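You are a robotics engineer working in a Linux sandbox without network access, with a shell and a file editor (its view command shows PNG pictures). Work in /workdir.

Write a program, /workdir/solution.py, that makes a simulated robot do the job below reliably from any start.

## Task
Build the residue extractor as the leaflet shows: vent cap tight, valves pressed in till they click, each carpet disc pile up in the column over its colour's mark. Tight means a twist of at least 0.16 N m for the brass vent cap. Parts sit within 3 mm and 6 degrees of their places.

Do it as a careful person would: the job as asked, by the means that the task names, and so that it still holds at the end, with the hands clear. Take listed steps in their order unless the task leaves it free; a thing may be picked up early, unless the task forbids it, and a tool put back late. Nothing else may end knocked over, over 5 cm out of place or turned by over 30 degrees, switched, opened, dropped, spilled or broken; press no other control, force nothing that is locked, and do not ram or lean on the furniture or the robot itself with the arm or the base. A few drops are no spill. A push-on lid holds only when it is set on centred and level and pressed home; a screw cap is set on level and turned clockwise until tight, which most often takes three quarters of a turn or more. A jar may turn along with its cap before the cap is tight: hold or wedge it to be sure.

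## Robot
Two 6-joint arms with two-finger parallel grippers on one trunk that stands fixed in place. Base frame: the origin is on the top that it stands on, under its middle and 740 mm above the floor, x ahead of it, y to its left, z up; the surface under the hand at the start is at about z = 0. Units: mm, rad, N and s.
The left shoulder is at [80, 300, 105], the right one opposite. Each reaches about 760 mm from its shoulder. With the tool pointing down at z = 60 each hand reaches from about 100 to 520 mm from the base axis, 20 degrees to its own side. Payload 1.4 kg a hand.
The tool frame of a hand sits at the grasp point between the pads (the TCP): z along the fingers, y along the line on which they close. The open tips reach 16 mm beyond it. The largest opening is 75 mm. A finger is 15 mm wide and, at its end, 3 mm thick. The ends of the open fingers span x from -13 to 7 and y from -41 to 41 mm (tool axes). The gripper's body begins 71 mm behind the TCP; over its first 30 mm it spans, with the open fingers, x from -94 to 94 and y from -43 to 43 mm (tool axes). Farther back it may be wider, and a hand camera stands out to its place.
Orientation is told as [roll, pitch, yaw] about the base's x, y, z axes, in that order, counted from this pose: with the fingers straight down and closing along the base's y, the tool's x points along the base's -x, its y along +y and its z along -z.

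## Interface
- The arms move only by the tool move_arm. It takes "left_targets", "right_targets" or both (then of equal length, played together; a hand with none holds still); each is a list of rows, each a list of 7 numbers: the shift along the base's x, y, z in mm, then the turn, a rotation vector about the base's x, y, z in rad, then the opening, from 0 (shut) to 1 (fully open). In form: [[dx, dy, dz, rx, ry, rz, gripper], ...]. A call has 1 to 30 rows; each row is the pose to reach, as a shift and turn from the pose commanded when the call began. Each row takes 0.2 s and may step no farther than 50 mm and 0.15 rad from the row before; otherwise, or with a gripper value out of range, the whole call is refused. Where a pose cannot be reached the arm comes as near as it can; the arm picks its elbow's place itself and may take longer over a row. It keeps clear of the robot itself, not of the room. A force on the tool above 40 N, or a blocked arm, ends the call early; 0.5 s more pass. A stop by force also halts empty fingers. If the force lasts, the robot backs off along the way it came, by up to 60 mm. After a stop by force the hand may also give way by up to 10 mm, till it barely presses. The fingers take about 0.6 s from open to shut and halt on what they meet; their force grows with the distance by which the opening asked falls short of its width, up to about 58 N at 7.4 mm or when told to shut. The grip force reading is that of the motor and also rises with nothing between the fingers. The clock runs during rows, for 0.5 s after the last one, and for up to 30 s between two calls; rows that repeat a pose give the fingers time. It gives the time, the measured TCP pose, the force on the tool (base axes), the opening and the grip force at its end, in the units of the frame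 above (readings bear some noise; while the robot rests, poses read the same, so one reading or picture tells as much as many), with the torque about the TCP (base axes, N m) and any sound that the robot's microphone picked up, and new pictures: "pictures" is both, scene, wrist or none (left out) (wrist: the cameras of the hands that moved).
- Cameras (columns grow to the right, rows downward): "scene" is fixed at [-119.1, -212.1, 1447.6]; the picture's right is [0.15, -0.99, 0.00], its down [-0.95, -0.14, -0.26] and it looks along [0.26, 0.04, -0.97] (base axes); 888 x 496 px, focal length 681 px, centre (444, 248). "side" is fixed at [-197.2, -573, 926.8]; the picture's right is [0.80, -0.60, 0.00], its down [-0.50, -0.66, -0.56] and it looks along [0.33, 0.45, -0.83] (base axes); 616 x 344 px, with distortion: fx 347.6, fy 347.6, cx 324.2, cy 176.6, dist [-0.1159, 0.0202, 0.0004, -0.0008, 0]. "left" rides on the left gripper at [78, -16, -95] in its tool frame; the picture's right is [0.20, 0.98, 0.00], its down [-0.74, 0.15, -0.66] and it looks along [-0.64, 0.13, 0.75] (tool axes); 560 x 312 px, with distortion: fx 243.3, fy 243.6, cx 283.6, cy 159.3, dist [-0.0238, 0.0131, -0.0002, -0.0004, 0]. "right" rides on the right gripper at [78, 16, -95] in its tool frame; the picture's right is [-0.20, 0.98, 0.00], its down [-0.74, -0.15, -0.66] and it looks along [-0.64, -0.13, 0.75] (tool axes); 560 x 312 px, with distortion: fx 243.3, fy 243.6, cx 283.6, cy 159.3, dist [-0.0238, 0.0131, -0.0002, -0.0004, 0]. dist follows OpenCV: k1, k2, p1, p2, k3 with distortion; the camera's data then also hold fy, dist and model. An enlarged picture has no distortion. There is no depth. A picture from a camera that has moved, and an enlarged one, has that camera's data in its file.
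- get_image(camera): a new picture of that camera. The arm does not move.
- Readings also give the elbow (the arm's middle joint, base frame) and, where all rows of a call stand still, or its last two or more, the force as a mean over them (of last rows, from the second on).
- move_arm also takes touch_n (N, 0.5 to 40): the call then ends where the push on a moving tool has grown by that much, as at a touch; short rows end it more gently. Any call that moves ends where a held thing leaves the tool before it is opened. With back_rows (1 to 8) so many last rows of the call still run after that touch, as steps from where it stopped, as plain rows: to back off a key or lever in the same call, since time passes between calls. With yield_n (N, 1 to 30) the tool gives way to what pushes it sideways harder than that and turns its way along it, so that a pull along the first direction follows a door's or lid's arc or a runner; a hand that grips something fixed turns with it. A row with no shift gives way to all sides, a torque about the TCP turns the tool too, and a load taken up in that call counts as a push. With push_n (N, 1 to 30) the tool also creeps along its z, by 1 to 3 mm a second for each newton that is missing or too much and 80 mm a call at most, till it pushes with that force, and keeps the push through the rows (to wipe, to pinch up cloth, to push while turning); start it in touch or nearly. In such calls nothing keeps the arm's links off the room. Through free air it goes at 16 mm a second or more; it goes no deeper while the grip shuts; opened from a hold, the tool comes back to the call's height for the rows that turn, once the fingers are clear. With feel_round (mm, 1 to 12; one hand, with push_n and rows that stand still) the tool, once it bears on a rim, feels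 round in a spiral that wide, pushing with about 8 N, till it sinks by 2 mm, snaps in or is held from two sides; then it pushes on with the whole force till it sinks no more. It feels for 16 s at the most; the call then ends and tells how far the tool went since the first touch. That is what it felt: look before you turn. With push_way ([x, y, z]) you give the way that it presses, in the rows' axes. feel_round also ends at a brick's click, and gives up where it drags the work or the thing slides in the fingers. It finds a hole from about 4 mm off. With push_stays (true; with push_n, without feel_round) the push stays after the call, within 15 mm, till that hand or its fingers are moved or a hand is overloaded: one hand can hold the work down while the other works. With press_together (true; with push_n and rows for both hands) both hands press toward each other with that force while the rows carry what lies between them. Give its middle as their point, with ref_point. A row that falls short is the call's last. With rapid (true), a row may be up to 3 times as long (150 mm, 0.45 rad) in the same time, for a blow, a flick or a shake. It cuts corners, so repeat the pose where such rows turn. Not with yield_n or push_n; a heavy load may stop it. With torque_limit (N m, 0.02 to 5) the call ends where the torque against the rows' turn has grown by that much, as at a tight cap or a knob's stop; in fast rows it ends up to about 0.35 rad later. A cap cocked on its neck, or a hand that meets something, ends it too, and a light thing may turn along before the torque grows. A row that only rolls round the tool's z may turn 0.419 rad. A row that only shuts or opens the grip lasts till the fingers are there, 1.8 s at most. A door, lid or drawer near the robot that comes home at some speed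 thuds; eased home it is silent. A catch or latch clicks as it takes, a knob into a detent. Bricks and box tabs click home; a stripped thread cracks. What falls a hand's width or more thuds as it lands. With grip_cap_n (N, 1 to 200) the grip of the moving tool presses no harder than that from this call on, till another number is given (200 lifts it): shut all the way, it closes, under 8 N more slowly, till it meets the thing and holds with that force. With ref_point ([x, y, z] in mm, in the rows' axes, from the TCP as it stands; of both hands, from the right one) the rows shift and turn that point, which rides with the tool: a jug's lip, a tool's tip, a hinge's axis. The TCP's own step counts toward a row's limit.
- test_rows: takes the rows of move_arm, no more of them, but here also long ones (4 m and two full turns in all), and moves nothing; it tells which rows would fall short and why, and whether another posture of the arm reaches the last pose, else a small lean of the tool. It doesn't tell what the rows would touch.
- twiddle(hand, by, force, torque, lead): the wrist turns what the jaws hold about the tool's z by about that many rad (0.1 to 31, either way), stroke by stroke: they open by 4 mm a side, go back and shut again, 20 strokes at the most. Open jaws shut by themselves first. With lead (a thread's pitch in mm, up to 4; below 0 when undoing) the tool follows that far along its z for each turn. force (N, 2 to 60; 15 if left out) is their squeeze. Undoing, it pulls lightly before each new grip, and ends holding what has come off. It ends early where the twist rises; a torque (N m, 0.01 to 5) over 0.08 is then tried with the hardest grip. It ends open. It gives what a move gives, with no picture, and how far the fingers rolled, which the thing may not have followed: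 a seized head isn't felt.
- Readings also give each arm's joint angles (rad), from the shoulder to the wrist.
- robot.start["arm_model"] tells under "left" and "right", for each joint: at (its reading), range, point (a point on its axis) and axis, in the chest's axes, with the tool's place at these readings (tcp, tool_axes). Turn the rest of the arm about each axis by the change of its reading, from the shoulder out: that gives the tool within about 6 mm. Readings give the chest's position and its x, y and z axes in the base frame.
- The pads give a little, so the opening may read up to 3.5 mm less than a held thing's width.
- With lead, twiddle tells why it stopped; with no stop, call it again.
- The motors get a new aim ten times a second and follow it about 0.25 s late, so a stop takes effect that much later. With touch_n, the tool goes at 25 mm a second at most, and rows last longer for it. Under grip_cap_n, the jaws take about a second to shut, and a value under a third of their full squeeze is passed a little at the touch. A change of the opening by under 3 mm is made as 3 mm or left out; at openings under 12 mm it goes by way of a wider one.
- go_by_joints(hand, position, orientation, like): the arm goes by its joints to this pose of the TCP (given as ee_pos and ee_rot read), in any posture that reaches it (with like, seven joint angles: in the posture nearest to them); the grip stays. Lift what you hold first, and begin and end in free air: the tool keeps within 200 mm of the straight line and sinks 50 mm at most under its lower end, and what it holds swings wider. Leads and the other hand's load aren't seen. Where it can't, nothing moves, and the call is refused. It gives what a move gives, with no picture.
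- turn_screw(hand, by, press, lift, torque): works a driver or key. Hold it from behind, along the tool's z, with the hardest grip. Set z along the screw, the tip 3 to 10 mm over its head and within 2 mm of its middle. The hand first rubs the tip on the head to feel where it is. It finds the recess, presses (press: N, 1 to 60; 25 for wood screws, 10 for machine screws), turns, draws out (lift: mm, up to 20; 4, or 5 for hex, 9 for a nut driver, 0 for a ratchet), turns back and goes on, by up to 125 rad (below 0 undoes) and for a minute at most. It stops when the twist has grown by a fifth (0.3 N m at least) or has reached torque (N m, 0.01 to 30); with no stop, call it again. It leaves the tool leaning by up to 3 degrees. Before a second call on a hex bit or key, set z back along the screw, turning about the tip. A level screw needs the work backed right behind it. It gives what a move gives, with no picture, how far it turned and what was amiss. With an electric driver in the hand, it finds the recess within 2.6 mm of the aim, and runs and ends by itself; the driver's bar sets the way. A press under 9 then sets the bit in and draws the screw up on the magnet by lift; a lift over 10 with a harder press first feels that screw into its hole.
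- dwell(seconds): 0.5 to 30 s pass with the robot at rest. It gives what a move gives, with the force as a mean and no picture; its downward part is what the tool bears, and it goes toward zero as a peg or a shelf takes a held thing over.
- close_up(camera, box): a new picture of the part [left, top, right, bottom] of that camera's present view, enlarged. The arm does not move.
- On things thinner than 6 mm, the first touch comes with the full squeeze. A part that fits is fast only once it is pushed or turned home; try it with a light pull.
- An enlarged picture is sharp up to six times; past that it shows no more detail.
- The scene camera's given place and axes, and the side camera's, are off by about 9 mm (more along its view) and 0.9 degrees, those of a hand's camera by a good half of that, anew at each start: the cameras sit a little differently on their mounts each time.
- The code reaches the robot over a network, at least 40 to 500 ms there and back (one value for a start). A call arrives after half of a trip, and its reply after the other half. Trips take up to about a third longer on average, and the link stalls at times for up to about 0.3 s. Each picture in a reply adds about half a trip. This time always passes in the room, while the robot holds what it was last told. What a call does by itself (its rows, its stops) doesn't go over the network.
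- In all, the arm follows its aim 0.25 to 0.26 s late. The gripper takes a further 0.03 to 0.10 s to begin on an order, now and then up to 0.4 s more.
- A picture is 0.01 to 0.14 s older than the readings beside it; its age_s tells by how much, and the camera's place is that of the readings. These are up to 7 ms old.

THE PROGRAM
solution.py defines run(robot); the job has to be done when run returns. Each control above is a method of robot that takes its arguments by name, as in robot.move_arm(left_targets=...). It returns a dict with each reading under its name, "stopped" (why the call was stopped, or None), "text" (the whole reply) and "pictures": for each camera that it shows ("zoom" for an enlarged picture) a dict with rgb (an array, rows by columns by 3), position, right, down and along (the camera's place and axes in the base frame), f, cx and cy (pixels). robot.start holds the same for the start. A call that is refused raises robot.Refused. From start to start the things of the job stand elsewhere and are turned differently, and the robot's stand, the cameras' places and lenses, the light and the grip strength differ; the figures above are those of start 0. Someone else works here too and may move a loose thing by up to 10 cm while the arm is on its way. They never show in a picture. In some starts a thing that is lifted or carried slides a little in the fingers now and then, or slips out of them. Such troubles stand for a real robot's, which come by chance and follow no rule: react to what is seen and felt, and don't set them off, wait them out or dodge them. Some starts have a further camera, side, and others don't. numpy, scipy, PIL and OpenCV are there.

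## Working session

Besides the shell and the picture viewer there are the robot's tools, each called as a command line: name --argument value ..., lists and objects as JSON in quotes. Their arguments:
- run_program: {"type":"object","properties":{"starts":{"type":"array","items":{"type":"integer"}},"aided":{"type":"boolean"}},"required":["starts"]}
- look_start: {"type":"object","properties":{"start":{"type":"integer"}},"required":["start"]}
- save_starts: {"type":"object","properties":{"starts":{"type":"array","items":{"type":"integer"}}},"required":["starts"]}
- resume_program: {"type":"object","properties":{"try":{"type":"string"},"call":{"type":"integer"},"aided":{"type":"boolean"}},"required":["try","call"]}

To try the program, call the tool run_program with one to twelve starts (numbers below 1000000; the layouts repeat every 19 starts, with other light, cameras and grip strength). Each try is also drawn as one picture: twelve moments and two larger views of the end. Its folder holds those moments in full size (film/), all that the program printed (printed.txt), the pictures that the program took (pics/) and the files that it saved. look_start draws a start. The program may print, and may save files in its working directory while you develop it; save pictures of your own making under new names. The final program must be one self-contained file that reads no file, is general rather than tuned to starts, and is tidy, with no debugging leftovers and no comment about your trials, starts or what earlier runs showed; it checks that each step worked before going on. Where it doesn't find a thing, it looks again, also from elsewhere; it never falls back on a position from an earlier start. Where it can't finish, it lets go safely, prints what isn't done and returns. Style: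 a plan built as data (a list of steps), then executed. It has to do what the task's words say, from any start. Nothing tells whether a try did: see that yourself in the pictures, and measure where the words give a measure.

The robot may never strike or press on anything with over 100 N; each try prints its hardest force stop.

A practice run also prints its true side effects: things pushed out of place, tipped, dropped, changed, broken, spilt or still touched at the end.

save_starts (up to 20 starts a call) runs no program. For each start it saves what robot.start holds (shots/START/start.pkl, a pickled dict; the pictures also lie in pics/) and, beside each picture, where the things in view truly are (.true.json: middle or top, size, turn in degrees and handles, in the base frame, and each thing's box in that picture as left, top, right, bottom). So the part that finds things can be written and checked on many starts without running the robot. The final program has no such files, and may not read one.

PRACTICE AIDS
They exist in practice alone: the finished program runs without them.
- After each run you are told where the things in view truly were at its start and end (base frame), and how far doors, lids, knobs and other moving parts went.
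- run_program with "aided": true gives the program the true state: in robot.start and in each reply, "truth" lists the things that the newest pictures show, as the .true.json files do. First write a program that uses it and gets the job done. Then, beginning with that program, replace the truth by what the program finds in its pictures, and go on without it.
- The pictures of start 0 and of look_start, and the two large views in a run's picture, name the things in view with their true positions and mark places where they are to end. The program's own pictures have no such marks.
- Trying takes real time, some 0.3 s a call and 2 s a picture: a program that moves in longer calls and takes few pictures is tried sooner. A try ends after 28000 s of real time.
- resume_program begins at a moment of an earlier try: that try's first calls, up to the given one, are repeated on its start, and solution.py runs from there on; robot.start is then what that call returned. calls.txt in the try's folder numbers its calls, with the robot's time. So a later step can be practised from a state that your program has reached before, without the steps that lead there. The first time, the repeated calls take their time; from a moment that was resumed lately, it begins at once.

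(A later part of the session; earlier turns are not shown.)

```bash
cd /workdir; cat src/p2_shapes* src/p4_vision*
```

```text
# ------------------------------------------------------------------ shapes

FACES = 18
EDGE_STEP = 0.4


def carry_balls(pose, balls):
    return np.c_[carry(pose, balls[:, :3]), balls[:, 3]]


class Solids:
    """Convex solids, each as its faces' planes and a ball around it."""

    def __init__(self, planes, balls, opaque):
        self.planes, self.balls, self.opaque = planes, balls, opaque

    @staticmethod
    def hull(corners, opaque=True):
        corners = np.asarray(corners, float)
        normals = np.unique(ConvexHull(corners).equations[:, :3].round(4) + 0.0, axis=0)
        bevels = [unit(a + b) for a, b in itertools.combinations(normals, 2) if abs(a @ b) < 0.8]
        normals = np.vstack([normals, *bevels])[:FACES]
        planes = np.c_[normals, -(corners @ normals.T).max(0)]
        middle = (corners.min(0) + corners.max(0)) / 2
        ball = np.r_[middle, norm(corners - middle, axis=1).max()]
        return Solids(np.resize(planes, (1, FACES, 4)), ball[None], np.array([opaque]))

    @staticmethod
    def join(groups):
        empty = Solids(np.zeros((0, FACES, 4)), np.zeros((0, 4)), np.zeros(0, bool))
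        fields = [(g.planes, g.balls, g.opaque) for g in [empty, *groups]]
        return Solids(*map(np.concatenate, zip(*fields)))

    def pick(self, mask):
        return Solids(self.planes[mask], self.balls[mask], self.opaque[mask])

    def moved(self, pose):
        return Solids(self.planes @ inverse(pose), carry_balls(pose, self.balls), self.opaque)

    def grown(self, by):
        return Solids(self.planes - [0, 0, 0, by], self.balls + [0, 0, 0, by], self.opaque)

    def heights(self, points):
        """The height of each point over each face: faces x solids x points."""
        planes = self.planes.transpose(1, 0, 2).reshape(-1, 4).astype(np.float32)
        heights = planes[:, :3] @ points.T.astype(np.float32) + planes[:, 3:]
        return heights.reshape(FACES, -1, len(points))

    def clearance(self, balls, limit=40.0):
        """The least distance from a cluster of balls to the solids, up to a limit."""
        low = (balls[:, :3] - balls[:, 3:]).min(0)
        high = (balls[:, :3] + balls[:, 3:]).max(0)
        centres = self.balls[:, :3]
        near = norm(centres - np.clip(centres, low, high), axis=1) < self.balls[:, 3] + limit
        if not near.any():
            return limit
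        return min(limit, float((self.pick(near).heights(balls[:, :3]).max(0) - balls[:, 3]).min()))

    def hide(self, points, eye):
        """Which of the points the opaque solids hide from the eye."""
        if not len(points):
            return np.zeros(0, bool)
        middle = points.mean(0)
        reach, sight = norm(points - middle, axis=1).max(), eye - middle
        along = np.clip((self.balls[:, :3] - middle) @ sight / (sight @ sight), 0, 1)
        apart = norm(self.balls[:, :3] - middle - along[:, None] * sight, axis=1)
        near = self.pick(self.opaque & (apart < self.balls[:, 3] + reach * (1 - along)))
        if not len(near.balls):
            return np.zeros(len(points), bool)
        start = near.heights(points)
        fall = start - near.heights(eye[None]) + np.float32(1e-7)
        crossing = start / fall
        enter = np.where(fall > 0, crossing, 0).max(0)
        leave = np.where(fall < 0, crossing, 1).min(0)
        return (np.maximum(enter, 0) < np.minimum(leave, 1)).any(0)


NOTHING = Solids.join([])


class Shape:
    """A rigid thing: the edges and colours that show in pictures, and its solid bulk.
    Its outline is smooth only at scales coarser than its roughness."""

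    def __init__(self, roughness=0.0):
        self.roughness = roughness
        self.curves, self.flanks, self.pieces, self.patches = [], [], [], []

    def line(self, *corners):
        for start, end in zip(corners, corners[1:]):
            points = spaced(start, end, EDGE_STEP)
            way = np.broadcast_to(unit(np.subtract(end, start)), points.shape)
            self.curves.append(np.c_[points - way * EDGE_STEP / 2, way])
        return self

    def rectangle(self, xs, ys, z):
        return self.line(*[(xs[i], ys[j], z) for i, j in ((0, 0), (1, 0), (1, 1), (0, 1), (0, 0))])

    def rings(self, *rings, at=(0, 0)):
        for radius, z in rings:
            angle = np.arange(0, 2 * np.pi, EDGE_STEP / radius)
            cos, sin, zero = np.cos(angle), np.sin(angle), 0 * angle
            self.curves.append(np.c_[at[0] + radius * cos, at[1] + radius * sin, z + zero,
                                     -sin, cos, zero])
        return self

    def bulk(self, corners, opaque=True):
        self.pieces.append(Solids.hull(corners, opaque))
        return self

    def box(self, xs, ys, zs, opaque=True):
        return self.bulk(list(itertools.product(xs, ys, zs)), opaque)

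    def frame_of_box(self, xs, ys, zs):
        for x, y in itertools.product(xs, ys):
            self.line((x, y, zs[0]), (x, y, zs[1]))
        return self.rectangle(xs, ys, zs[0]).rectangle(xs, ys, zs[1])

    def block(self, xs, ys, zs):
        return self.frame_of_box(xs, ys, zs).box(xs, ys, zs)

    def turned(self, *profile, at=(0, 0), opaque=True):
        """A body of revolution about z; the profile lists (radius, z) upwards."""
        angle = np.arange(16) * np.pi / 8
        for low, high in zip(profile, profile[1:]):
            if high[1] > low[1]:
                self.flanks.append((*at, *low, *high))
                self.bulk([(at[0] + r * math.cos(a), at[1] + r * math.sin(a), z)
                           for r, z in (low, high) for a in angle], opaque)
        return self

    def round_patch(self, tints, *rings, facing=0):
        """A coloured band of rings (radius, z) that faces up (1), down (-1) or outward."""
        ways = [np.array([math.cos(a), math.sin(a), 0]) for a in np.arange(0, 2 * np.pi, 0.25)]
        spots = [np.r_[way * r + UP * z, UP * facing if facing else way] for r, z in rings for way in ways]
        self.patches.append((np.array(spots), tints))
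        return self

    def flat_patch(self, tints, xs, ys, z, plane=np.eye(4)):
        points = carry(plane, [(x, y, z) for x in np.linspace(*xs, 7) for y in np.linspace(*ys, 5)])
        self.patches.append((np.c_[points, np.tile(plane[:3, 2], (len(points), 1))], tints))
        return self

    @cached_property
    def solids(self):
        return Solids.join(self.pieces)

    @cached_property
    def wires(self):
        return np.vstack(self.curves)

    @cached_property
    def balls(self):
        """Points spread over the outside, for keeping clear when it is carried."""
        points = np.vstack([self.edges(np.array(eye), 2.0)[0] for eye in ((1e4, 0, 0), (0, 1e4, 0))])
        cells = np.unique(np.floor(points / (3 + self.radius / 12)), axis=0, return_index=True)[1]
        return np.c_[points[cells], np.full(len(cells), 0.5)]

    @cached_property
    def middle(self):
        return (self.wires[:, :3].min(0) + self.wires[:, :3].max(0)) / 2

    @cached_property
    def radius(self):
        return norm(self.wires[:, :3] - self.middle, axis=1).max()

    def edges(self, eye, step):
        """Points and directions of the wires and of the outline as seen from the eye."""
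        found = [self.wires[::max(1, round(step / EDGE_STEP))]]
        for x, y, r0, z0, r1, z1 in self.flanks:
            reach = r0 + (r1 - r0) * (eye[2] - z0) / (z1 - z0)
            cos = reach / (math.hypot(eye[0] - x, eye[1] - y) + 1e-9)
            if abs(cos) > 0.98:
                continue
            count = max(2, round((z1 - z0) / max(step, EDGE_STEP)))
            along = (np.arange(count)[:, None] + 0.5) / count
            for sign in (-1, 1):
                angle = math.atan2(eye[1] - y, eye[0] - x) + sign * math.acos(cos)
                out = np.array([math.cos(angle), math.sin(angle), 0])
                way = out * (r1 - r0) + UP * (z1 - z0)
                points = (x, y, z0) + out * r0 + along * way
                found.append(np.c_[points, np.broadcast_to(unit(way), points.shape)])
        found = np.vstack(found)
        return found[:, :3], found[:, 3:]


class Group:
    """Several things taken as one rigid shape, in the frame of the first."""

    radius, roughness = 200.0, 0.0

    def __init__(self, things):
        self.members = [(thing.shape, inverse(things[0].pose) @ thing.pose) for thing in things]
        self.solids = Solids.join([shape.solids.moved(pose) for shape, pose in self.members])
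        self.middle = np.mean([carry(pose, shape.middle) for shape, pose in self.members], axis=0)

    def edges(self, eye, step):
        found = [(pose, *shape.edges(carry(inverse(pose), eye), step)) for shape, pose in self.members]
        return (np.vstack([carry(pose, points) for pose, points, _ in found]),
                np.vstack([ways @ pose[:3, :3].T for pose, _, ways in found]))
# ------------------------------------------------------- fitting to pictures

def camera_pose(picture):
    left, _, right = np.linalg.svd(np.c_[picture["right"], picture["down"], picture["along"]])
    return frame(picture["position"], left @ right)


class View:
    """An undistorted picture, and the node of the camera that took it."""

    def __init__(self, picture, camera):
        self.camera, self.focal = camera, float(picture["f"])
        self.centre = np.array([picture["cx"], picture["cy"]]) - 0.5
        image = np.ascontiguousarray(picture["rgb"][:, :, :3])
        self.size = np.array(image.shape[1::-1])
        if "dist" in picture:
            ideal = np.array([[self.focal, 0, self.centre[0]], [0, self.focal, self.centre[1]], [0, 0, 1]])
            real = ideal.copy()
            real[1, 1] = picture["fy"]
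            maps = cv2.initUndistortRectifyMap(real, np.array(picture["dist"]), None, ideal,
                                               image.shape[1::-1], cv2.CV_32FC1)
            image = cv2.remap(image, *maps, cv2.INTER_CUBIC, borderMode=cv2.BORDER_REPLICATE)
        self.image = image
        self.smooth = cv2.GaussianBlur(image.astype(np.float32), (0, 0), 0.8)
        self.levels = {}

    @property
    def eye(self):
        return self.camera.pose[:3, 3]

    def project(self, points):
        """Pixels and depths of points."""
        local = carry(inverse(self.camera.pose), points)
        return local[..., :2] / np.maximum(local[..., 2:], 5) * self.focal + self.centre, local[..., 2]

    def rays(self, pixels):
        flat = (np.asarray(pixels, float) - self.centre) / self.focal
        return np.concatenate([flat, np.ones_like(flat[..., :1])], -1) @ self.camera.pose[:3, :3].T

    def inside(self, pixels, border=3):
        return ((pixels > border) & (pixels < self.size - 1 - border)).all(-1)

    def scale(self, point):
        """Pixels per mm at a point."""
        return self.focal / max(60.0, float(self.project(point)[1]))

    def level(self, shrink):
        """The picture shrunk by a whole factor: colours, edge directions, noise."""
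        if shrink not in self.levels:
            small = self.smooth
            if shrink > 1:
                width, height = self.size // shrink
                small = cv2.resize(small[:height * shrink, :width * shrink], (width, height),
                                   interpolation=cv2.INTER_AREA)
                small = cv2.GaussianBlur(small, (0, 0), 0.6)
            gx, gy = (cv2.Sobel(small, -1, *order, scale=1 / 8) for order in ((1, 0), (0, 1)))
            xx, yy, xy = (cv2.transform(g, np.full((1, 3), 1 / 3)) for g in (gx * gx, gy * gy, gx * gy))
            noise = 0.6 + 1.6 * math.sqrt(np.percentile((xx + yy)[::4, ::4], 40))
            ways = np.dstack([xx - yy, 2 * xy]) / (xx + yy + noise ** 2)[..., None]
            self.levels[shrink] = small, cv2.GaussianBlur(ways, (0, 0), 0.8), noise
        return self.levels[shrink]

    def edge_peaks(self, pixels, normals, reach, shrink):
        """Offsets and weights of the edges met along each normal."""
        image, ways, noise = self.level(shrink)
        half = math.ceil(reach / shrink) + 2
        steps = np.arange(-half, half + 1)
        places = ((pixels + 0.5) / shrink - 0.5)[:, None] + normals[:, None] * steps[:, None]
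        along = normals[:, None, ::-1] * [-1.3, 1.3]
        profile = sum(sample(image, places + side * along) for side in (-1, 0, 1)) / 3
        slope = np.sqrt(((profile[:, 2:] - profile[:, :-2]) ** 2).mean(2)) / 2
        before, peak, after = slope[:, :-2], slope[:, 1:-1], slope[:, 2:]
        way = sample(ways, places[:, 2:-2])
        agreement = (way * doubled(normals)[:, None]).sum(2) / (norm(way, axis=2) + 1e-6)
        weights = ((peak >= before) & (peak > after)) * peak ** 2 / (peak ** 2 + noise ** 2)
        weights *= np.clip(2 * agreement - 1, 0, 1) * (0.8 + 0.12 * np.log1p(peak))
        fraction = np.clip(0.5 * (before - after) / (before - 2 * peak + after - 1e-6), -0.5, 0.5)
        return (steps[2:-2] + fraction) * shrink, weights


def sample(image, pixels):
    return cv2.remap(image, pixels.astype(np.float32), None, cv2.INTER_LINEAR,
                     borderMode=cv2.BORDER_REPLICATE)


def doubled(normals):
    """Directions with their angle doubled, so that opposite ones are equal."""
    x, y = normals[..., 0], normals[..., 1]
    return np.stack([x * x - y * y, 2 * x * y], -1).astype(np.float32)


def shift_scores(ways, pixels, normals, reach):
    """How well the edges agree with the picture at each shift up to the reach."""
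    side, corners = 2 * reach + 1, np.round(pixels).astype(int) - reach
    scores = np.zeros((side, side), np.float32)
    if len(pixels):
        low = corners.min(0)
        size = (corners.max(0) - low + side).tolist()
        window = cv2.warpAffine(ways, np.c_[np.eye(2), -low], size, flags=cv2.INTER_NEAREST)
        first, second = cv2.split(window)
        for (x, y), (a, b) in zip((corners - low).tolist(), (doubled(normals) / len(pixels)).tolist()):
            scores += a * first[y:y + side, x:x + side] + b * second[y:y + side, x:x + side]
    return scores


def peaks(scores, count, apart):
    """The highest local maxima of a map as (value, column, row)."""
    top = cv2.dilate(scores, np.ones((2 * apart + 1,) * 2, np.uint8))
    rows, columns = np.nonzero((scores >= top) & (scores > 0))
    order = np.argsort(-scores[rows, columns])[:count]
    return [(float(scores[rows[i], columns[i]]), columns[i], rows[i]) for i in order]


class Trace:
    """The edges of a shape that a view can see, as points with image normals."""

    def __init__(self, view, shape, pose, blockers, spacing=4.0, most=360, cropped=True):
        self.view, self.pivot = view, carry(pose, shape.middle)
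        step = spacing / view.scale(self.pivot)
        points, ways = shape.edges(carry(inverse(pose), view.eye), step)
        points, ways = carry(pose, points), ways @ pose[:3, :3].T
        pixels, depths = view.project(points)
        run = view.project(points + 0.1 * ways)[0] - pixels
        length = norm(run, axis=1)
        framed = view.inside(pixels) if cropped else True
        seen = np.flatnonzero(framed & (depths > 20) & (length * depths > 0.03 * view.focal))
        seen = seen[::1 + len(seen) // (2 * most)]
        seen = seen[~shape.solids.moved(pose).grown(-0.3).hide(points[seen], view.eye)]
        bare = len(seen)
        seen = seen[~blockers.hide(points[seen], view.eye)]
        self.open_share = len(seen) / max(bare, 1)
        self.points, self.pixels = points[seen], pixels[seen]
        self.normals = run[seen, ::-1] * [1, -1] / length[seen, None]

    def __len__(self):
        return len(self.points)

    def motion(self):
        """Pixel motion of each point with a twist about the pivot (n x 2 x 6)."""
        camera = self.view.camera.pose
        local = carry(inverse(camera), self.points)
        slant = local[:, :2, None] / local[:, 2:, None]
        shift = (camera[:3, :2].T - slant * camera[:3, 2]) * self.view.focal / local[:, 2:, None]
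        return np.concatenate([shift, np.cross((self.points - self.pivot)[:, None], shift)], 2)


@dataclass
class Fit:
    """A fitted pose, the information behind it, the mm to a pixel (grain), and the share of
    its edges that were found: of all (support), and in the least found direction (weakest)."""
    pose: np.ndarray
    support: float = 0.0
    count: int = 0
    twist: np.ndarray = None
    information: np.ndarray = None
    pull: np.ndarray = None
    surprise: float = 0.0
    weakest: float = 0.0
    grain: float = 1.0

    @property
    def merit(self):
        return (2 * self.support + self.weakest) / 3 - 0.004 * self.surprise


def rough_twists(trace, prior, count, coarse):
    """Likely starts for a fit, and their blur: a search within the prior."""
    motion = trace.motion()
    centroid = motion.mean(0)
    spread = centroid @ prior @ centroid.T + np.eye(2) * 1e-3
    extent = float(norm(trace.pixels.std(0)))
    reach = 3.2 * math.sqrt(np.linalg.eigvalsh(spread)[1])
    shrink = max(coarse, min(4, round(min(extent / 22, reach / 6))))
    gain = prior @ centroid.T @ np.linalg.inv(spread)
    values, vectors = np.linalg.eigh(prior - gain @ centroid @ prior)
    rest = vectors * np.sqrt(np.maximum(values, 0))
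    _, sizes, modes = np.linalg.svd(np.einsum("ni,nij->nj", trace.normals, motion) @ rest, False)
    grids = []
    for size, most in zip(sizes / math.sqrt(len(trace)), (4, 1)):
        steps = min(most, int(2.2 * size / (1.8 * shrink) + 0.4))
        grids.append(np.arange(-steps, steps + 1) * 2.2 / (steps + 0.5))
    reach = int(np.clip(reach / shrink + 1, 2, 70))
    shifts = np.moveaxis(np.mgrid[-reach:reach + 1, -reach:reach + 1][::-1], 0, -1) * shrink
    cost = np.einsum("...i,ij,...j", shifts, np.linalg.inv(spread + np.eye(2) * shrink ** 2), shifts)
    some, found = slice(None, None, 1 + len(trace) // 110), []
    for mix in itertools.product(*grids):
        twist = rest @ (modes[:2].T @ mix)
        pixels = (trace.pixels[some] + motion[some] @ twist + 0.5) / shrink - 0.5
        scores = shift_scores(trace.view.level(shrink)[1], pixels, trace.normals[some], reach)
        scores *= np.exp(-0.012 * (cost + np.dot(mix, mix))).astype(np.float32)
        found += [(value, shifts[y, x], twist + gain @ shifts[y, x]) for value, x, y in peaks(scores, count, 2)]
    chosen = []
    for value, shift, twist in sorted(found, key=lambda item: -item[0]):
        if all(norm(shift - other) > 2.5 * shrink and value > 0.7 * best for best, other, _ in chosen):
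            chosen.append((value, shift, twist))
    return [twist for _, _, twist in chosen[:count]] or [np.zeros(6)], 2.4 * shrink


def refine(view, shape, start, prior, blockers, twist, blur, coarse):
    """Draws the model's edges onto those of the picture, coarse to fine."""
    pivot, stiffness = carry(start, shape.middle), np.linalg.inv(prior)
    finest = max(0.9 * coarse, 0.22 * view.scale(pivot))
    blur = max(blur, 1.5 * finest)
    for width in [*np.geomspace(blur, finest, 1 + math.ceil(math.log(blur / finest) / 0.45)), finest]:
        trace = Trace(view, shape, nudged(start, twist, pivot), blockers)
        if len(trace) < 12:
            return Fit(start)
        slopes = np.einsum("ni,nij->nj", trace.normals, trace.motion())
        offsets, weights = view.edge_peaks(trace.pixels, trace.normals, 2.5 * width, max(coarse, int(width / 2.2)))
        change = np.zeros(6)
        for _ in range(3):
            at = slopes @ change
            match = weights * np.exp(-0.5 * ((offsets - at[:, None]) / width) ** 2)
            target = (match ** 3 * offsets).sum(1) / ((match ** 3).sum(1) + 1e-12)
            trust = np.minimum(match.max(1), 1)
            weighted = slopes.T * trust / (1.5 * width) ** 2
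            information, pull = weighted @ slopes, weighted @ (target - at)
            step = np.linalg.solve(information + stiffness, pull - stiffness @ (twist + change))
            change, pull = change + step, pull - information @ step
        twist = twist + change
    shares = eigh(trace.normals.T * trust @ trace.normals, trace.normals.T @ trace.normals + np.eye(2))[0]
    return Fit(nudged(start, twist, pivot), float(trust.mean()), len(trace), twist, information,
               pull, float(twist @ stiffness @ twist), float(shares[0]), 1 / view.scale(pivot))


def fit_shape(view, shape, start, prior, blockers, tries=3):
    """The best fit of a shape near a starting pose with the given covariance."""
    trace = Trace(view, shape, start, blockers)
    if len(trace) < 12:
        return Fit(start)
    prior = prior + np.diag([1e-3] * 3 + [1e-7] * 3)
    coarse = max(1, round(shape.roughness * view.scale(trace.pivot)))
    twists, blur = rough_twists(trace, prior, tries, coarse)
    return max((refine(view, shape, start, prior, blockers, twist, blur, coarse) for twist in twists),
               key=lambda fit: fit.merit)


# ------------------------------------------------------------ Kalman filter

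class Filter:
    """The joint covariance of the errors of all nodes."""

    def __init__(self):
        self.covariance, self.nodes = np.zeros((0, 0)), []

    def enrol(self, node, count):
        size = len(self.covariance)
        self.covariance = np.pad(self.covariance, (0, count))
        self.nodes.append(node)
        return slice(size, size + count)

    def fade(self, slot, sigmas, keep=0.0):
        """Keeps a share of what is known of some errors and renews the rest."""
        keep = np.broadcast_to(keep, len(sigmas))
        self.covariance[slot] *= keep[:, None]
        self.covariance[:, slot] *= keep
        self.covariance[slot, slot] += np.diag(np.square(sigmas) * (1 - keep ** 2))

    def loosen(self, slot, sigmas):
        self.covariance[slot, slot] += np.diag(np.square(sigmas))

    def relation(self, node, camera, pivot):
        """How a node moves against a camera with the errors, and that covariance."""
        slopes = node.twists(pivot) - camera.twists(pivot)
        return slopes, slopes @ self.covariance @ slopes.T

    def absorb(self, node, camera, shape, fit, slack=1.0):
        """Takes in a fit that began at the node's present pose; with slack it counts for less."""
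        start, eye = node.pose, camera.pose
        pivot = carry(start, shape.middle)
        slopes, prior = self.relation(node, camera, pivot)
        sight = pivot - eye[:3, 3]
        floor = np.diag([1.0] * 3 + [(1.7 / shape.radius) ** 2] * 3)
        floor[:3, :3] += np.outer(sight, sight) * (0.5 / shape.radius) ** 2
        floor *= (0.11 ** 2 + (0.6 * fit.grain) ** 2) * slack ** 2
        soften = np.linalg.inv(np.eye(6) + fit.information @ floor)
        information = soften @ fit.information
        gain = self.covariance @ slopes.T @ np.linalg.inv(np.eye(6) + information @ prior)
        errors = gain @ soften @ (fit.information @ fit.twist + fit.pull)
        self.correct(errors)
        reached = twist_between(start, eye @ inverse(camera.pose) @ node.pose, pivot)
        self.correct(gain @ information @ (slopes @ errors - reached))
        self.covariance -= gain @ information @ slopes @ self.covariance
        self.covariance = (self.covariance + self.covariance.T) / 2

    def correct(self, errors):
        for node in self.nodes:
            node.correct(errors[node.slot])


class Node:
    """An uncertain pose, given relative to a parent node or to the base frame."""

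    def __init__(self, estimator, pose, sigmas, parent=None, middle=(0, 0, 0)):
        self.estimator, self.middle = estimator, middle
        self.slot = estimator.enrol(self, 6)
        self.put(pose, sigmas, parent)

    def put(self, pose, sigmas, parent=None):
        """Starts afresh from a pose; the sigmas are along the parent's axes."""
        self.parent, self.sigmas = parent, sigmas
        self.local = inverse(parent.pose) @ pose if parent else pose
        self.estimator.fade(self.slot, sigmas)

    @property
    def pose(self):
        return self.parent.pose @ self.local if self.parent else self.local

    @property
    def centre(self):
        return carry(self.pose, self.middle)

    def twists(self, point):
        if self.parent:
            slopes, axes = self.parent.twists(point), self.parent.pose[:3, :3]
        else:
            slopes, axes = np.zeros((6, len(self.estimator.covariance))), np.eye(3)
        slopes[:, self.slot] = np.block([[axes, cross_matrix(self.centre - point) @ axes],
                                         [np.zeros((3, 3)), axes]])
        return slopes

    def correct(self, twist):
        self.local = nudged(self.local, twist, carry(self.local, self.middle))


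class Wrist:
    """The tool of an arm: its joint readings plus a model of their errors.

    The error of a joint is a sum of five terms: an offset, two that vary with
    the angle, the backlash, and a remainder that is forgotten as the arm moves.
    """

    USUAL = np.array([0.0, 0.4, 1.5, 1.0, 0.0, 0.0])
    SIGMAS = np.radians(np.outer([1.4, 1.3, 0.7, 0.05, 0.16], np.ones(6))).ravel()
    BACKLASH = math.radians(0.12)

    def __init__(self, estimator, side, joints):
        self.estimator, self.side, self.joints = estimator, side, joints
        self.play, self.weights = np.zeros(6), np.outer([0, 0, 0, -0.6 * self.BACKLASH, 0], np.ones(6))
        self.slot = estimator.enrol(self, 30)
        estimator.fade(self.slot, self.SIGMAS)
        self.correct(np.zeros(30))

    def terms(self, joints):
        away = joints - self.USUAL
        return np.array([np.ones(6), np.sin(away), 1 - np.cos(away), self.play, np.ones(6)])

    def error_at(self, joints):
        return (self.weights * self.terms(joints)).sum(0)

    def reading_for(self, angles):
        return angles - self.error_at(angles - self.error_at(angles))

    def read(self, joints):
        moved = joints - self.joints
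        moved[np.abs(moved) < 0.0004] = 0
        keep = np.ones((5, 6))
        keep[4] = np.exp(-np.sqrt(np.abs(moved) / 0.15 + np.abs(moved).sum() / 3))
        self.estimator.fade(self.slot, self.SIGMAS, keep.ravel())
        self.joints, self.play = joints, np.clip(self.play + moved / self.BACKLASH / 2, -1, 1)
        self.correct((self.weights * (keep - 1)).ravel())

    def loosen(self):
        self.estimator.loosen(self.slot, self.SIGMAS * np.repeat([0, 0, 0, 0, 1.5], 6))

    def twists(self, point):
        slopes = np.zeros((6, len(self.estimator.covariance)))
        twists = joint_twists(self.side, self.angles, point)
        slopes[:, self.slot] = np.tile(twists, 5) * self.terms(self.joints).ravel()
        return slopes

    def correct(self, errors):
        self.weights = self.weights + errors.reshape(5, 6)
        self.angles = self.joints + self.error_at(self.joints)
        self.pose = tool_pose(self.side, self.angles)
```

```bash
cd /workdir; cat src/p5_body* src/p6_search* src/p7_hand*
```

```text
# ------------------------------------------------------- the robot's own body

FULL_OPENING = 75.0
FINGER_TIP, FINGER_FRONT = 15.5, 7.0


def finger_back(z):
    return np.interp(z, (-60, -50, -40, -20, 0, FINGER_TIP), (-96, -90, -66, -42, -20, -6))


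def finger_thickness(z):
    return np.interp(z, (-60, -42, -12, FINGER_TIP), (27, 20, 7.7, 2.8))


@lru_cache(maxsize=64)
def finger_shape(opening):
    """The fingers as the hand's own camera sees them, in the tool frame."""
    tip, outer, knee = (5.8, 0.1, 14.3), (6.5, 2.8, 14.9), (6.6, 7.7, -13.4)
    heel, waist = (-6.4, 0.1, 14), [(6.6, 1.4, -13.4), (-29.2, 0.7, -13.4), (-29.2, 5, -13.4)]
    root = list(itertools.product((7, -70), (3, 28), (-62,)))
    shape = Shape().box((-98, 12), (-43, 43), (-86, -61))
    for sign in (-1, 1):
        def placed(*corners):
            return (np.array(corners) + [0, opening / 2, 0]) * [1, sign, 1]
        shape.line(*placed((6.9, 19.7, -43), knee, outer, tip, heel, (-36.3, 0.8, -22)))
        shape.bulk(placed(tip, outer, knee, heel, (-6.4, 2.8, 14), *waist))
        shape.bulk(placed(knee, *waist, *root))
    return shape


@lru_cache(maxsize=64)
def finger_balls(opening):
    balls = []
    for z in (14, 11, 7.5, 3.5, -1, -6, -12, -19, -28, -38, -50):
        radius = finger_thickness(z) / 2
        back, front = finger_back(z) + radius, FINGER_FRONT - radius
        for x in (back, *spaced([back], [front], 2 * radius + 1)[:, 0]):
            balls += [(x, sign * (opening / 2 + radius), z, radius) for sign in (-1, 1)]
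    return np.array(balls)


@lru_cache(maxsize=2)
def palm_balls(side):
    rail = [(x, y, -73, 16) for x in (-85, -64, -43, -22, -1) for y in (-31, -10, 10, 31)]
    motor = [(-44, 0, -105, 34), (-44, 0, -135, 34), (-86, 0, -98, 18), (-44, 0, -166, 40)]
    stalk = [(x, -side * x / 5, -121, 14) for x in (-5, 15, 35, 55)]
    return np.array(rail + motor + stalk + [(84, -17 * side, -108, 22)], float)


def link_balls(frames):
    """Balls along the upper arm (first six) and the forearm."""
    upper = [(0, 0, 0, 48), (-4, 0, 50, 46)] + [(-4, 0, z, 38) for z in np.linspace(100, 264, 4)]
    fore = [(-60, 0, z, 38) for z in np.linspace(30, 245, 6)]
    return np.vstack([carry_balls(frames[1], np.array(upper)), carry_balls(frames[2], np.array(fore))])


def arm_balls(side, joints, opening):
    frames = joint_frames(side, joints)
    hand = np.vstack([palm_balls(side), finger_balls(round(opening))[::3] + [0, 0, 0, 4]])
    return np.vstack([link_balls(frames), carry_balls(frames[-1], hand)])


def ball_gap(one, other):
    apart = norm(one[:, None, :3] - other[:, :3], axis=2)
    return float((apart - one[:, 3:] - other[:, 3]).min())


def ball_solids(balls):
    """Solids that enclose the balls."""
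    planes = np.repeat(Shape().box((-1, 1), (-1, 1), (-1, 1)).solids.planes, len(balls), axis=0)
    planes[..., 3] = -np.einsum("nfi,ni->nf", planes[..., :3], balls[:, :3]) - balls[:, 3:]
    return Solids(planes, balls * [1, 1, 1, 1.25], np.ones(len(balls), bool))


def stand_shape():
    """The trunk, which leans back, and the turrets of the arms."""
    shape = Shape().turned((48, 0), (48, 32), (36, 32), (30, 105))
    for heights in ((100, 250), (250, 400), (400, 550), (550, 750)):
        shape.bulk([(x + 33 - z / 3, y, z) for x in (-22, 22) for y in (-22, 22) for z in heights])
    for side in SIDES.values():
        x, y, _ = arm_root(side)
        shape.turned((38, 0), (38, 50), (50, 60), (50, 145), at=(x, y))
    return shape


STAND = stand_shape().solids
KEEP_OUT = np.array([(60, 300 * side + y, 36.5, 42) for side in SIDES.values() for y in range(-72, 73, 24)]
                    + [(32 * math.cos(angle), 32 * math.sin(angle), 30, 30) for angle in np.arange(0, 6.2, 0.7)]
                    + [(0.38 * (72 - z), 0, z, 35) for z in range(60, 480, 30)])
# --------------------------------------------------------- searching a picture

RESTING_TILTS = {"valve": (90, 0, 180), "column": (0, 82, 180), "vial": (0, 90),
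                 "disc": (0, 180, 90), "cap": (0, 180, 90)}
COLOURFUL = ("valve", "disc", "cap")
SPOTS = np.array([(x, y, 0.0) for x in range(-20, 800, 20) for y in range(-940, 760, 20)
                  if math.hypot(x - 60, abs(y) - 300) < 720])


def resting(kind, tilt, yaw=0.0):
    """The pose of a part that rests on the table with its middle over the origin."""
    shape, pose = SHAPES[kind], turn(2, yaw) @ turn(1, math.radians(tilt))
    x, y, _ = carry(pose, shape.middle)
    return shifted(pose, (-x, -y, -carry(pose, shape.wires[:, :3])[:, 2].min()))


def overhead(view, spots, height, grain):
    """The view as if its camera looked straight down: a shift on the table is one in it."""
    low, high = spots[:, :2].min(0), spots[:, :2].max(0)
    size = ((high - low) / grain).astype(int) + 1
    flat = np.mgrid[:size[0], :size[1]].T * grain * [1, -1] + [low[0], high[1]]
    pixels, depths = view.project(np.dstack([flat, np.full(flat.shape[:2], height)]))
    source = cv2.GaussianBlur(view.image, (0, 0), 0.4 * grain * view.scale(spots.mean(0)))
    centre = (view.eye[:2] - flat[0, 0]) * [1, -1] / grain + 0.5
    top = View({"rgb": sample(source, pixels), "f": (view.eye[2] - height) / grain, "cx": centre[0], "cy": centre[1]},
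               SimpleNamespace(pose=frame(view.eye, np.diag([1.0, -1.0, -1.0]))))
    top.level(1)[1][~view.inside(pixels) | (depths < 20)] = 0
    return top


def busy_spots(view, spots, kind):
    """Those of the spots near which the picture has edges and, if the part has them, colours."""
    image, ways, _ = view.level(2)
    sign = norm(ways, axis=2) > 0.5
    if kind in COLOURFUL:
        balanced = image / view.camera.white + 1
        sign &= np.ptp(balanced, axis=2) > 0.17 * balanced.max(2)
    size = 2 * int(8 * view.scale(spots.mean(0))) + 1
    share = cv2.blur(sign.astype(np.float32), (size, size))
    return spots[sample(share, view.project(spots + UP * 10)[0][None] / 2)[0] > 0.02]


def likely_poses(view, kind, spots):
    """Resting poses near the spots, those first at which the part's edges match best."""
    shape, found = SHAPES[kind], []
    grain, border = float(np.clip(shape.radius / 28, 0.9, 4)), shape.radius * 1.6 + 25
    for tilt in RESTING_TILTS.get(kind, (0,)):
        height = carry(resting(kind, tilt), shape.middle)[2]
        top = overhead(view, np.vstack([spots - border, spots + border]), height, grain)
        reach = float(np.clip(1.3 * grain * (view.eye[2] - height) / height, 20, 40 * grain))
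        circle = np.pi if kind in ("rack", "lid", "plate", "strip") else 2 * np.pi
        upright = kind in RESTING_TILTS and tilt % 180 == 0
        yaws = np.linspace(0, circle, 1 if upright else int(circle * shape.radius / grain / 4), endpoint=False)
        rests = [resting(kind, tilt, yaw) for yaw in yaws if kind != "leaflet" or math.cos(yaw) > 0.2]
        blocks = (spots - spots.min(0)) // (2 * reach)
        for block in np.unique(blocks, axis=0):
            near = spots[(blocks == block).all(1)]
            place, steps = (near.min(0) + near.max(0)) / 2, int((np.ptp(near, axis=0).max() / 2 + 14) / grain)
            maps = []
            for rest in rests:
                trace = Trace(top, shape, shifted(rest, place), NOTHING, 3.0, 50, cropped=False)
                scores = shift_scores(top.level(1)[1], trace.pixels, trace.normals, steps)
                maps.append(scores * min(1, len(trace) / 25))
            for value, x, y in peaks(np.max(maps, axis=0), 3, 6):
                rest = rests[int(np.argmax([scores[y, x] for scores in maps]))]
                found.append((value, shifted(rest, place + np.array([x - steps, steps - y, 0]) * grain)))
    return [pose for value, pose in sorted(found, key=lambda item: -item[0]) if value > 0.2]


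def chroma(colour):
    return np.asarray(colour, float) / np.mean(colour)


def tint_of(colour):
    """The name of a colour that is given relative to the table around it."""
    name = min(TINTS, key=lambda name: norm(chroma(colour) - chroma(TINTS[name])))
    if name == "grey":
        return "white" if colour.mean() > 1.08 else "dark" if colour.mean() < 0.75 else "grey"
    return name


def name_piles(colours):
    """Shares the names of the pile colours out among some colours, of which some may be None."""
    def mismatch(names):
        return sum(norm(chroma(colour) - chroma(TINTS[name])) ** 2
                   for colour, name in zip(colours, names) if colour is not None)

    return min(itertools.permutations(PILES, len(colours)), key=mismatch)


def colours_at(view, points, blockers):
    """The colours of those of the points that the view can see."""
    pixels, depths = view.project(points)
    seen = view.inside(pixels) & (depths > 20) & ~blockers.hide(points, view.eye)
    return sample(view.smooth, pixels[None])[0][seen] + 1.0


def table_white(view, blockers):
    """The colour cast of a camera, from the greyest spots of the table ahead."""
    colours = colours_at(view, SPOTS[norm(SPOTS - [300, 0, 0], axis=1) < 420], blockers)
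    colours = np.vstack([np.ones(3), colours / colours.mean(1, keepdims=True)])
    return np.median(colours[np.argsort(colours.std(1))[:len(colours) * 2 // 3 + 1]], axis=0)


def bare_table(view, blockers):
    """The spots at which a view shows the grey or blue top of the bench, rather than a wall."""
    grid = np.mgrid[-200:780:20, -960:980:20, 0:1][..., 0].T.astype(float)
    pixels, depths = view.project(grid)
    colours = (sample(view.smooth, pixels) + 1) / view.camera.white
    seen = view.inside(pixels) & (depths > 50)
    seen[seen] = ~blockers.hide(grid[seen], view.eye)
    level = colours.mean(2)
    tints = colours / level[..., None]
    grey = (norm(tints - 1, axis=2) < 0.06) & (level > 0.45 * np.percentile(np.r_[level[seen], 0], 75))
    table = seen & (grey | (tints[..., 2] - tints[..., 0] > 0.3))
    return grid[cv2.erode(table.astype(np.uint8), np.ones((3, 3), np.uint8), borderValue=0) > 0]


def patch_colours(view, shape, pose, blockers):
    """The colour of each patch of a shape; None where too little of it shows."""
    blockers = Solids.join([blockers, shape.solids.moved(pose).grown(-0.5)])
    angles = np.arange(0, 2 * np.pi, 0.15)
    around = np.c_[np.cos(angles), np.sin(angles), 0 * angles] * (shape.radius + 12)
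    table = colours_at(view, around + carry(pose, shape.middle) * [1, 1, 0], blockers)
    light = view.camera.white * (np.median(table.mean(1)) if len(table) > 4 else np.median(view.smooth[::8, ::8]))
    found = []
    for spots, _ in shape.patches:
        points, normals = carry(pose, spots[:, :3]), spots[:, 3:] @ pose[:3, :3].T
        facing = normals @ unit(view.eye - points.mean(0)) > 0.4
        colours = colours_at(view, points[facing], blockers) if facing.any() else []
        found.append(np.median(colours, axis=0) / light if len(colours) >= 8 else None)
    return found


def has_its_colours(view, shape, pose, blockers):
    colours = patch_colours(view, shape, pose, blockers)
    right = [tint_of(colour) in tints for colour, (_, tints) in zip(colours, shape.patches) if colour is not None]
    return any(right) and all(right)
# ------------------------------------------------------------ driving an arm

WEIGHTS = {"rack": 0.8, "lid": 1.6, "cap": 0.4}


class Trouble(Exception):
    """A step that did not go as it should."""


class Hand:
    """One arm with its gripper and camera.

    The joints stick and trail their aim. So the aim leads each joint by its
    friction band while it moves, and returns to the band's middle at rest.
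    """

    BAND = np.array([0.009, 0.018, 0.019, 0.02, 0.019, 0.014])
    RESPONSE = np.array([0.38, 0.55, 0.55, 0.33, 0.33, 0.38])
    STIFFNESS = np.array([80.0, 80.0, 80.0, 10.0, 10.0, 10.0]) * 1000

    def __init__(self, cell, name):
        self.cell, self.name, self.side = cell, name, SIDES[name]
        start = cell.robot.start
        self.wrist = Wrist(cell.filter, self.side, self.read_joints(start))
        self.camera = Node(cell.filter, camera_pose(start["pictures"][name]),
                           [4.5] * 3 + [0.005] * 3, self.wrist, (0, 0, 0))
        self.lens = View(start["pictures"][name], self.camera)
        self.leads = np.array([-self.BAND, self.BAND])
        self.aim, self.squeeze = None, None
        self.load, self.load_width, self.mishaps = None, 0.0, []
        self.read(start)
        self.grip = self.opening

    def read_joints(self, reply):
        """Joint angles, from their coarse readings sharpened by the tool's pose."""
        a, b, _, c, d, e, f = reply[self.name + "_joint angles"]
        joints = np.array([-self.side * a, b, c, d, -self.side * (e - np.pi / 2), -self.side * f])
        axes = Rotation.from_euler("xyz", reply[self.name + "_ee_rot"]).as_matrix() @ FINGERS_DOWN
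        told, pose = frame(reply[self.name + "_ee_pos"], axes), tool_pose(self.side, joints)
        weights = np.repeat([0.006, 1.0], 3)
        slopes = joint_twists(self.side, joints, pose[:3, 3]) * weights[:, None]
        miss = twist_between(pose, told, pose[:3, 3]) * weights
        return joints + np.linalg.solve(slopes.T @ slopes + np.eye(6), slopes.T @ miss)

    def read(self, reply):
        self.wrist.read(self.read_joints(reply))
        self.opening = float(reply[self.name + "_opening"])

    @property
    def pose(self):
        return self.wrist.pose

    @property
    def joints(self):
        return self.wrist.angles

    @property
    def fingers(self):
        return finger_shape(round(max(self.opening, self.load_width), 1)).solids.moved(self.pose).grown(0.7)

    @property
    def solids(self):
        balls = [link_balls(joint_frames(self.side, self.joints)), carry_balls(self.pose, palm_balls(self.side))]
        return Solids.join([self.fingers, ball_solids(np.vstack(balls))])

    @property
    def load_balls(self):
        return self.load and carry_balls(self.load.local, self.load.shape.balls)

    @property
    def sag(self):
        return self.sag_at(self.joints)

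    def sag_at(self, joints):
        if not self.load:
            return np.zeros(6)
        return self.bias(joints, UP * WEIGHTS.get(self.load.kind, 0.1), carry(self.load.local, self.load.middle))

    @property
    def rest_aim(self):
        return self.wrist.joints + self.leads.mean(0) + self.sag

    def take_aim(self):
        """Tells the arm to stay where it is, after which its aim is known."""
        self.aim = self.rest_aim
        pose = tool_pose(self.side, self.aim)
        angles = Rotation.from_matrix(pose[:3, :3] @ FINGERS_DOWN).as_euler("xyz")
        self.cell.call("go_by_joints", hand=self.name, position=pose[:3, 3].tolist(),
                       orientation=angles.tolist())

    def send(self, aims, **options):
        """Runs through the joint aims, a row each, split where a row is too long."""
        if self.aim is None:
            self.take_aim()
        stops, last = [], tool_pose(self.side, self.aim)
        for start, end in zip([self.aim, *aims], aims):
            for count in itertools.count(1):
                part = [start + (end - start) * (i + 1) / count for i in range(count)]
                poses = [tool_pose(self.side, aim) for aim in part]
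                steps = np.array([twist_between(a, b, a[:3, 3]) for a, b in zip([last, *poses], poses)])
                if norm(steps[:, :3], axis=1).max() < 48 and norm(steps[:, 3:], axis=1).max() < 0.145:
                    break
            stops, last = stops + list(zip(part, poses)), poses[-1]
        if self.squeeze:
            options["grip_cap_n"] = self.squeeze
        for first in range(0, len(stops), 30):
            batch, origin = stops[first:first + 30], tool_pose(self.side, self.aim)
            rows = [self.row(origin, pose, self.grip) for _, pose in batch]
            reply = self.cell.call("move_arm", **{self.name + "_targets": rows}, **options)
            self.aim = batch[-1][0]
            if reply["stopped"]:
                self.aim = self.wrist.joints
                raise Trouble(f"the {self.name} arm was stopped: {reply['stopped']}")
        return reply

    def permits(self, path, opening):
        """Whether the robot, which keeps clear of itself, would let the arm follow some joint angles."""
        if self.aim is None:
            self.take_aim()
        path = [self.wrist.reading_for(joints) for joints in path[:12]]
        aloft = np.r_[path[0][0], 0.0, 1.3, 1.0, 0.0, path[0][5]]
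        lead_in = [*np.linspace(self.aim, aloft, 7)[1:], *np.linspace(aloft, path[0], 7)[1:-1]]
        origin = tool_pose(self.side, self.aim)
        rows = [self.row(origin, tool_pose(self.side, joints), opening) for joints in lead_in + path]
        text = self.cell.call("test_rows", **{self.name + "_targets": rows})["text"]
        short = re.search(r"fall short: row ([\d, ]+)", text)
        return not short or int(short[1].split()[-1]) <= len(lead_in)

    @staticmethod
    def row(origin, pose, opening):
        return [*twist_between(origin, pose, origin[:3, 3]).tolist(), min(1.0, opening / FULL_OPENING)]

    def bias(self, joints, force, point=(0, 0, 0)):
        """The shift of the aim that makes a point in the tool frame push with a force."""
        place = carry(tool_pose(self.side, joints), point)
        return joint_twists(self.side, joints, place)[:3].T @ force / self.STIFFNESS

    def glide(self, path, hold=3, free=True, force=None, point=(0, 0, 0), relax=True):
        """Follows true joint angles and comes to rest at the last of them."""
        path = [self.wrist.reading_for(joints) for joints in path]
        aims, way, last = [], np.zeros(6), self.wrist.joints
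        for joints in path:
            moving = np.abs(joints - last) > 0.0008
            way, last = np.where(moving, np.sign(joints - last), way), np.where(moving, joints, last)
            aims.append(joints + self.leads.mean(0) + way * (self.leads[1] - self.leads[0]) / 2)
        aims += [aims[-1]] * (hold - 1) + [path[-1] + self.leads.mean(0)] * relax
        if force is not None:
            aims = [aim + self.bias(aim, force, point) for aim in aims]
        reply = self.send([aim + self.sag_at(aim) for aim in aims])
        if free and np.abs(path[-1] - self.wrist.joints).max() > 0.08:
            self.aim = None
            raise Trouble(f"the {self.name} arm did not get where it was sent")
        if free and hold >= 3:
            self.learn(way, 0.45 * np.clip(path[-1] - self.wrist.joints, -0.012, 0.012))
        return reply

    def line(self, *targets, step=8.0):
        """Joint angles along straight lines through tool poses."""
        poses = []
        for start, end in zip([self.pose, *targets], targets):
            twists = spaced(np.zeros(6), twist_between(start, end, start[:3, 3]), [step] * 3 + [step / 120] * 3)
            poses += [nudged(start, twist, start[:3, 3]) for twist in twists]
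        path = solve_joints(self.side, np.array(poses))
        if joint_room(path).min() < 0:
            raise Trouble(f"the {self.name} arm cannot keep to a straight line")
        return path

    def pulse(self, change):
        """A brief tug that moves stuck joints by a small, bounded amount."""
        way, before = np.sign(change), self.wrist.joints
        tug = np.where(way > 0, self.leads[1], self.leads[0]) + way * 0.003 + change / self.RESPONSE
        self.send([np.where(way != 0, before + self.sag + tug, self.rest_aim), self.rest_aim + change])
        short = (change - (self.wrist.joints - before)) / self.RESPONSE
        self.learn(way, 0.7 * np.clip(short, -0.016, 0.016))

    def learn(self, way, shift):
        """Shifts the edges of the friction bands that the joints just ran on."""
        self.leads += shift * np.array([way < 0, way > 0]) + 0.4 * shift * np.array([way > 0, way < 0])
        middle, half = self.leads.mean(0), (self.leads[1] - self.leads[0]) / 2
        self.leads = np.clip(middle, -0.04, 0.04) + np.outer([-1, 1], np.clip(half, 0.6 * self.BAND, 1.7 * self.BAND))

    def small_step(self, point, twist, scales):
        """The joint change for a small twist about a point. It moves as few joints as
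        will put the tool's turn right, since each one that comes unstuck lands a little off."""
        slopes = scales @ joint_twists(self.side, self.joints, point)
        wanted, best = scales @ twist, (math.inf, None)
        for used in map(np.array, itertools.product((0, 1), repeat=6)):
            part = slopes * used
            change = np.linalg.solve(part.T @ part + np.eye(6) * 100, part.T @ wanted)
            cost = np.sum((part @ change - wanted) ** 2) + np.sum((part * (0.0007 + 0.2 * np.abs(change))) ** 2)
            best = min(best, (cost + 100 * change @ change, change), key=lambda item: item[0])
        if np.abs(slopes @ best[1] - wanted)[3:].max() < 0.9:
            return best[1]
        change = np.linalg.solve(slopes.T @ slopes + np.eye(6) * 30, slopes.T @ wanted)
        return change / max(1.0, np.abs(change).max() / 0.15)

    def steer(self, miss, scales, tries=7):
        """Nudges the arm till the scaled twist that miss() gives is within one.
        If that fails, it may have met something, and what it felt is not learnt."""
        leads = self.leads.copy()
        for _ in range(tries):
            point, twist = miss()
            if np.abs(scales @ twist).max() < 1:
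                return
            change = self.small_step(point, twist, scales)
            if np.abs(change).max() > 0.016:
                self.glide([self.joints + change])
            elif change.any():
                self.pulse(change)
        if np.abs(scales @ miss()[1]).max() > 3:
            self.leads = leads

    @contextmanager
    def trying(self, tool):
        """Remembers the tool pose if there is trouble at it."""
        try:
            yield
        except Trouble:
            self.mishaps.append(tool)
            raise

    def wariness(self, tools):
        """What tool poses cost for being like those at which there was trouble."""
        cost = np.zeros(tools.shape[:-2])
        for mishap in self.mishaps:
            near = norm(tools[..., :3, 3] - mishap[:3, 3], axis=-1) < 25
            cost += near * (0.7 + 2 * np.exp(-(norm(tools[..., :3, :3] - mishap[:3, :3], axis=(-2, -1)) / 0.6) ** 2))
        return cost

    def set_fingers(self, opening, squeeze=None):
        self.grip, self.squeeze = opening, squeeze or self.squeeze
        if self.aim is None:
            self.take_aim()
        return self.send([self.aim] * 2)
```

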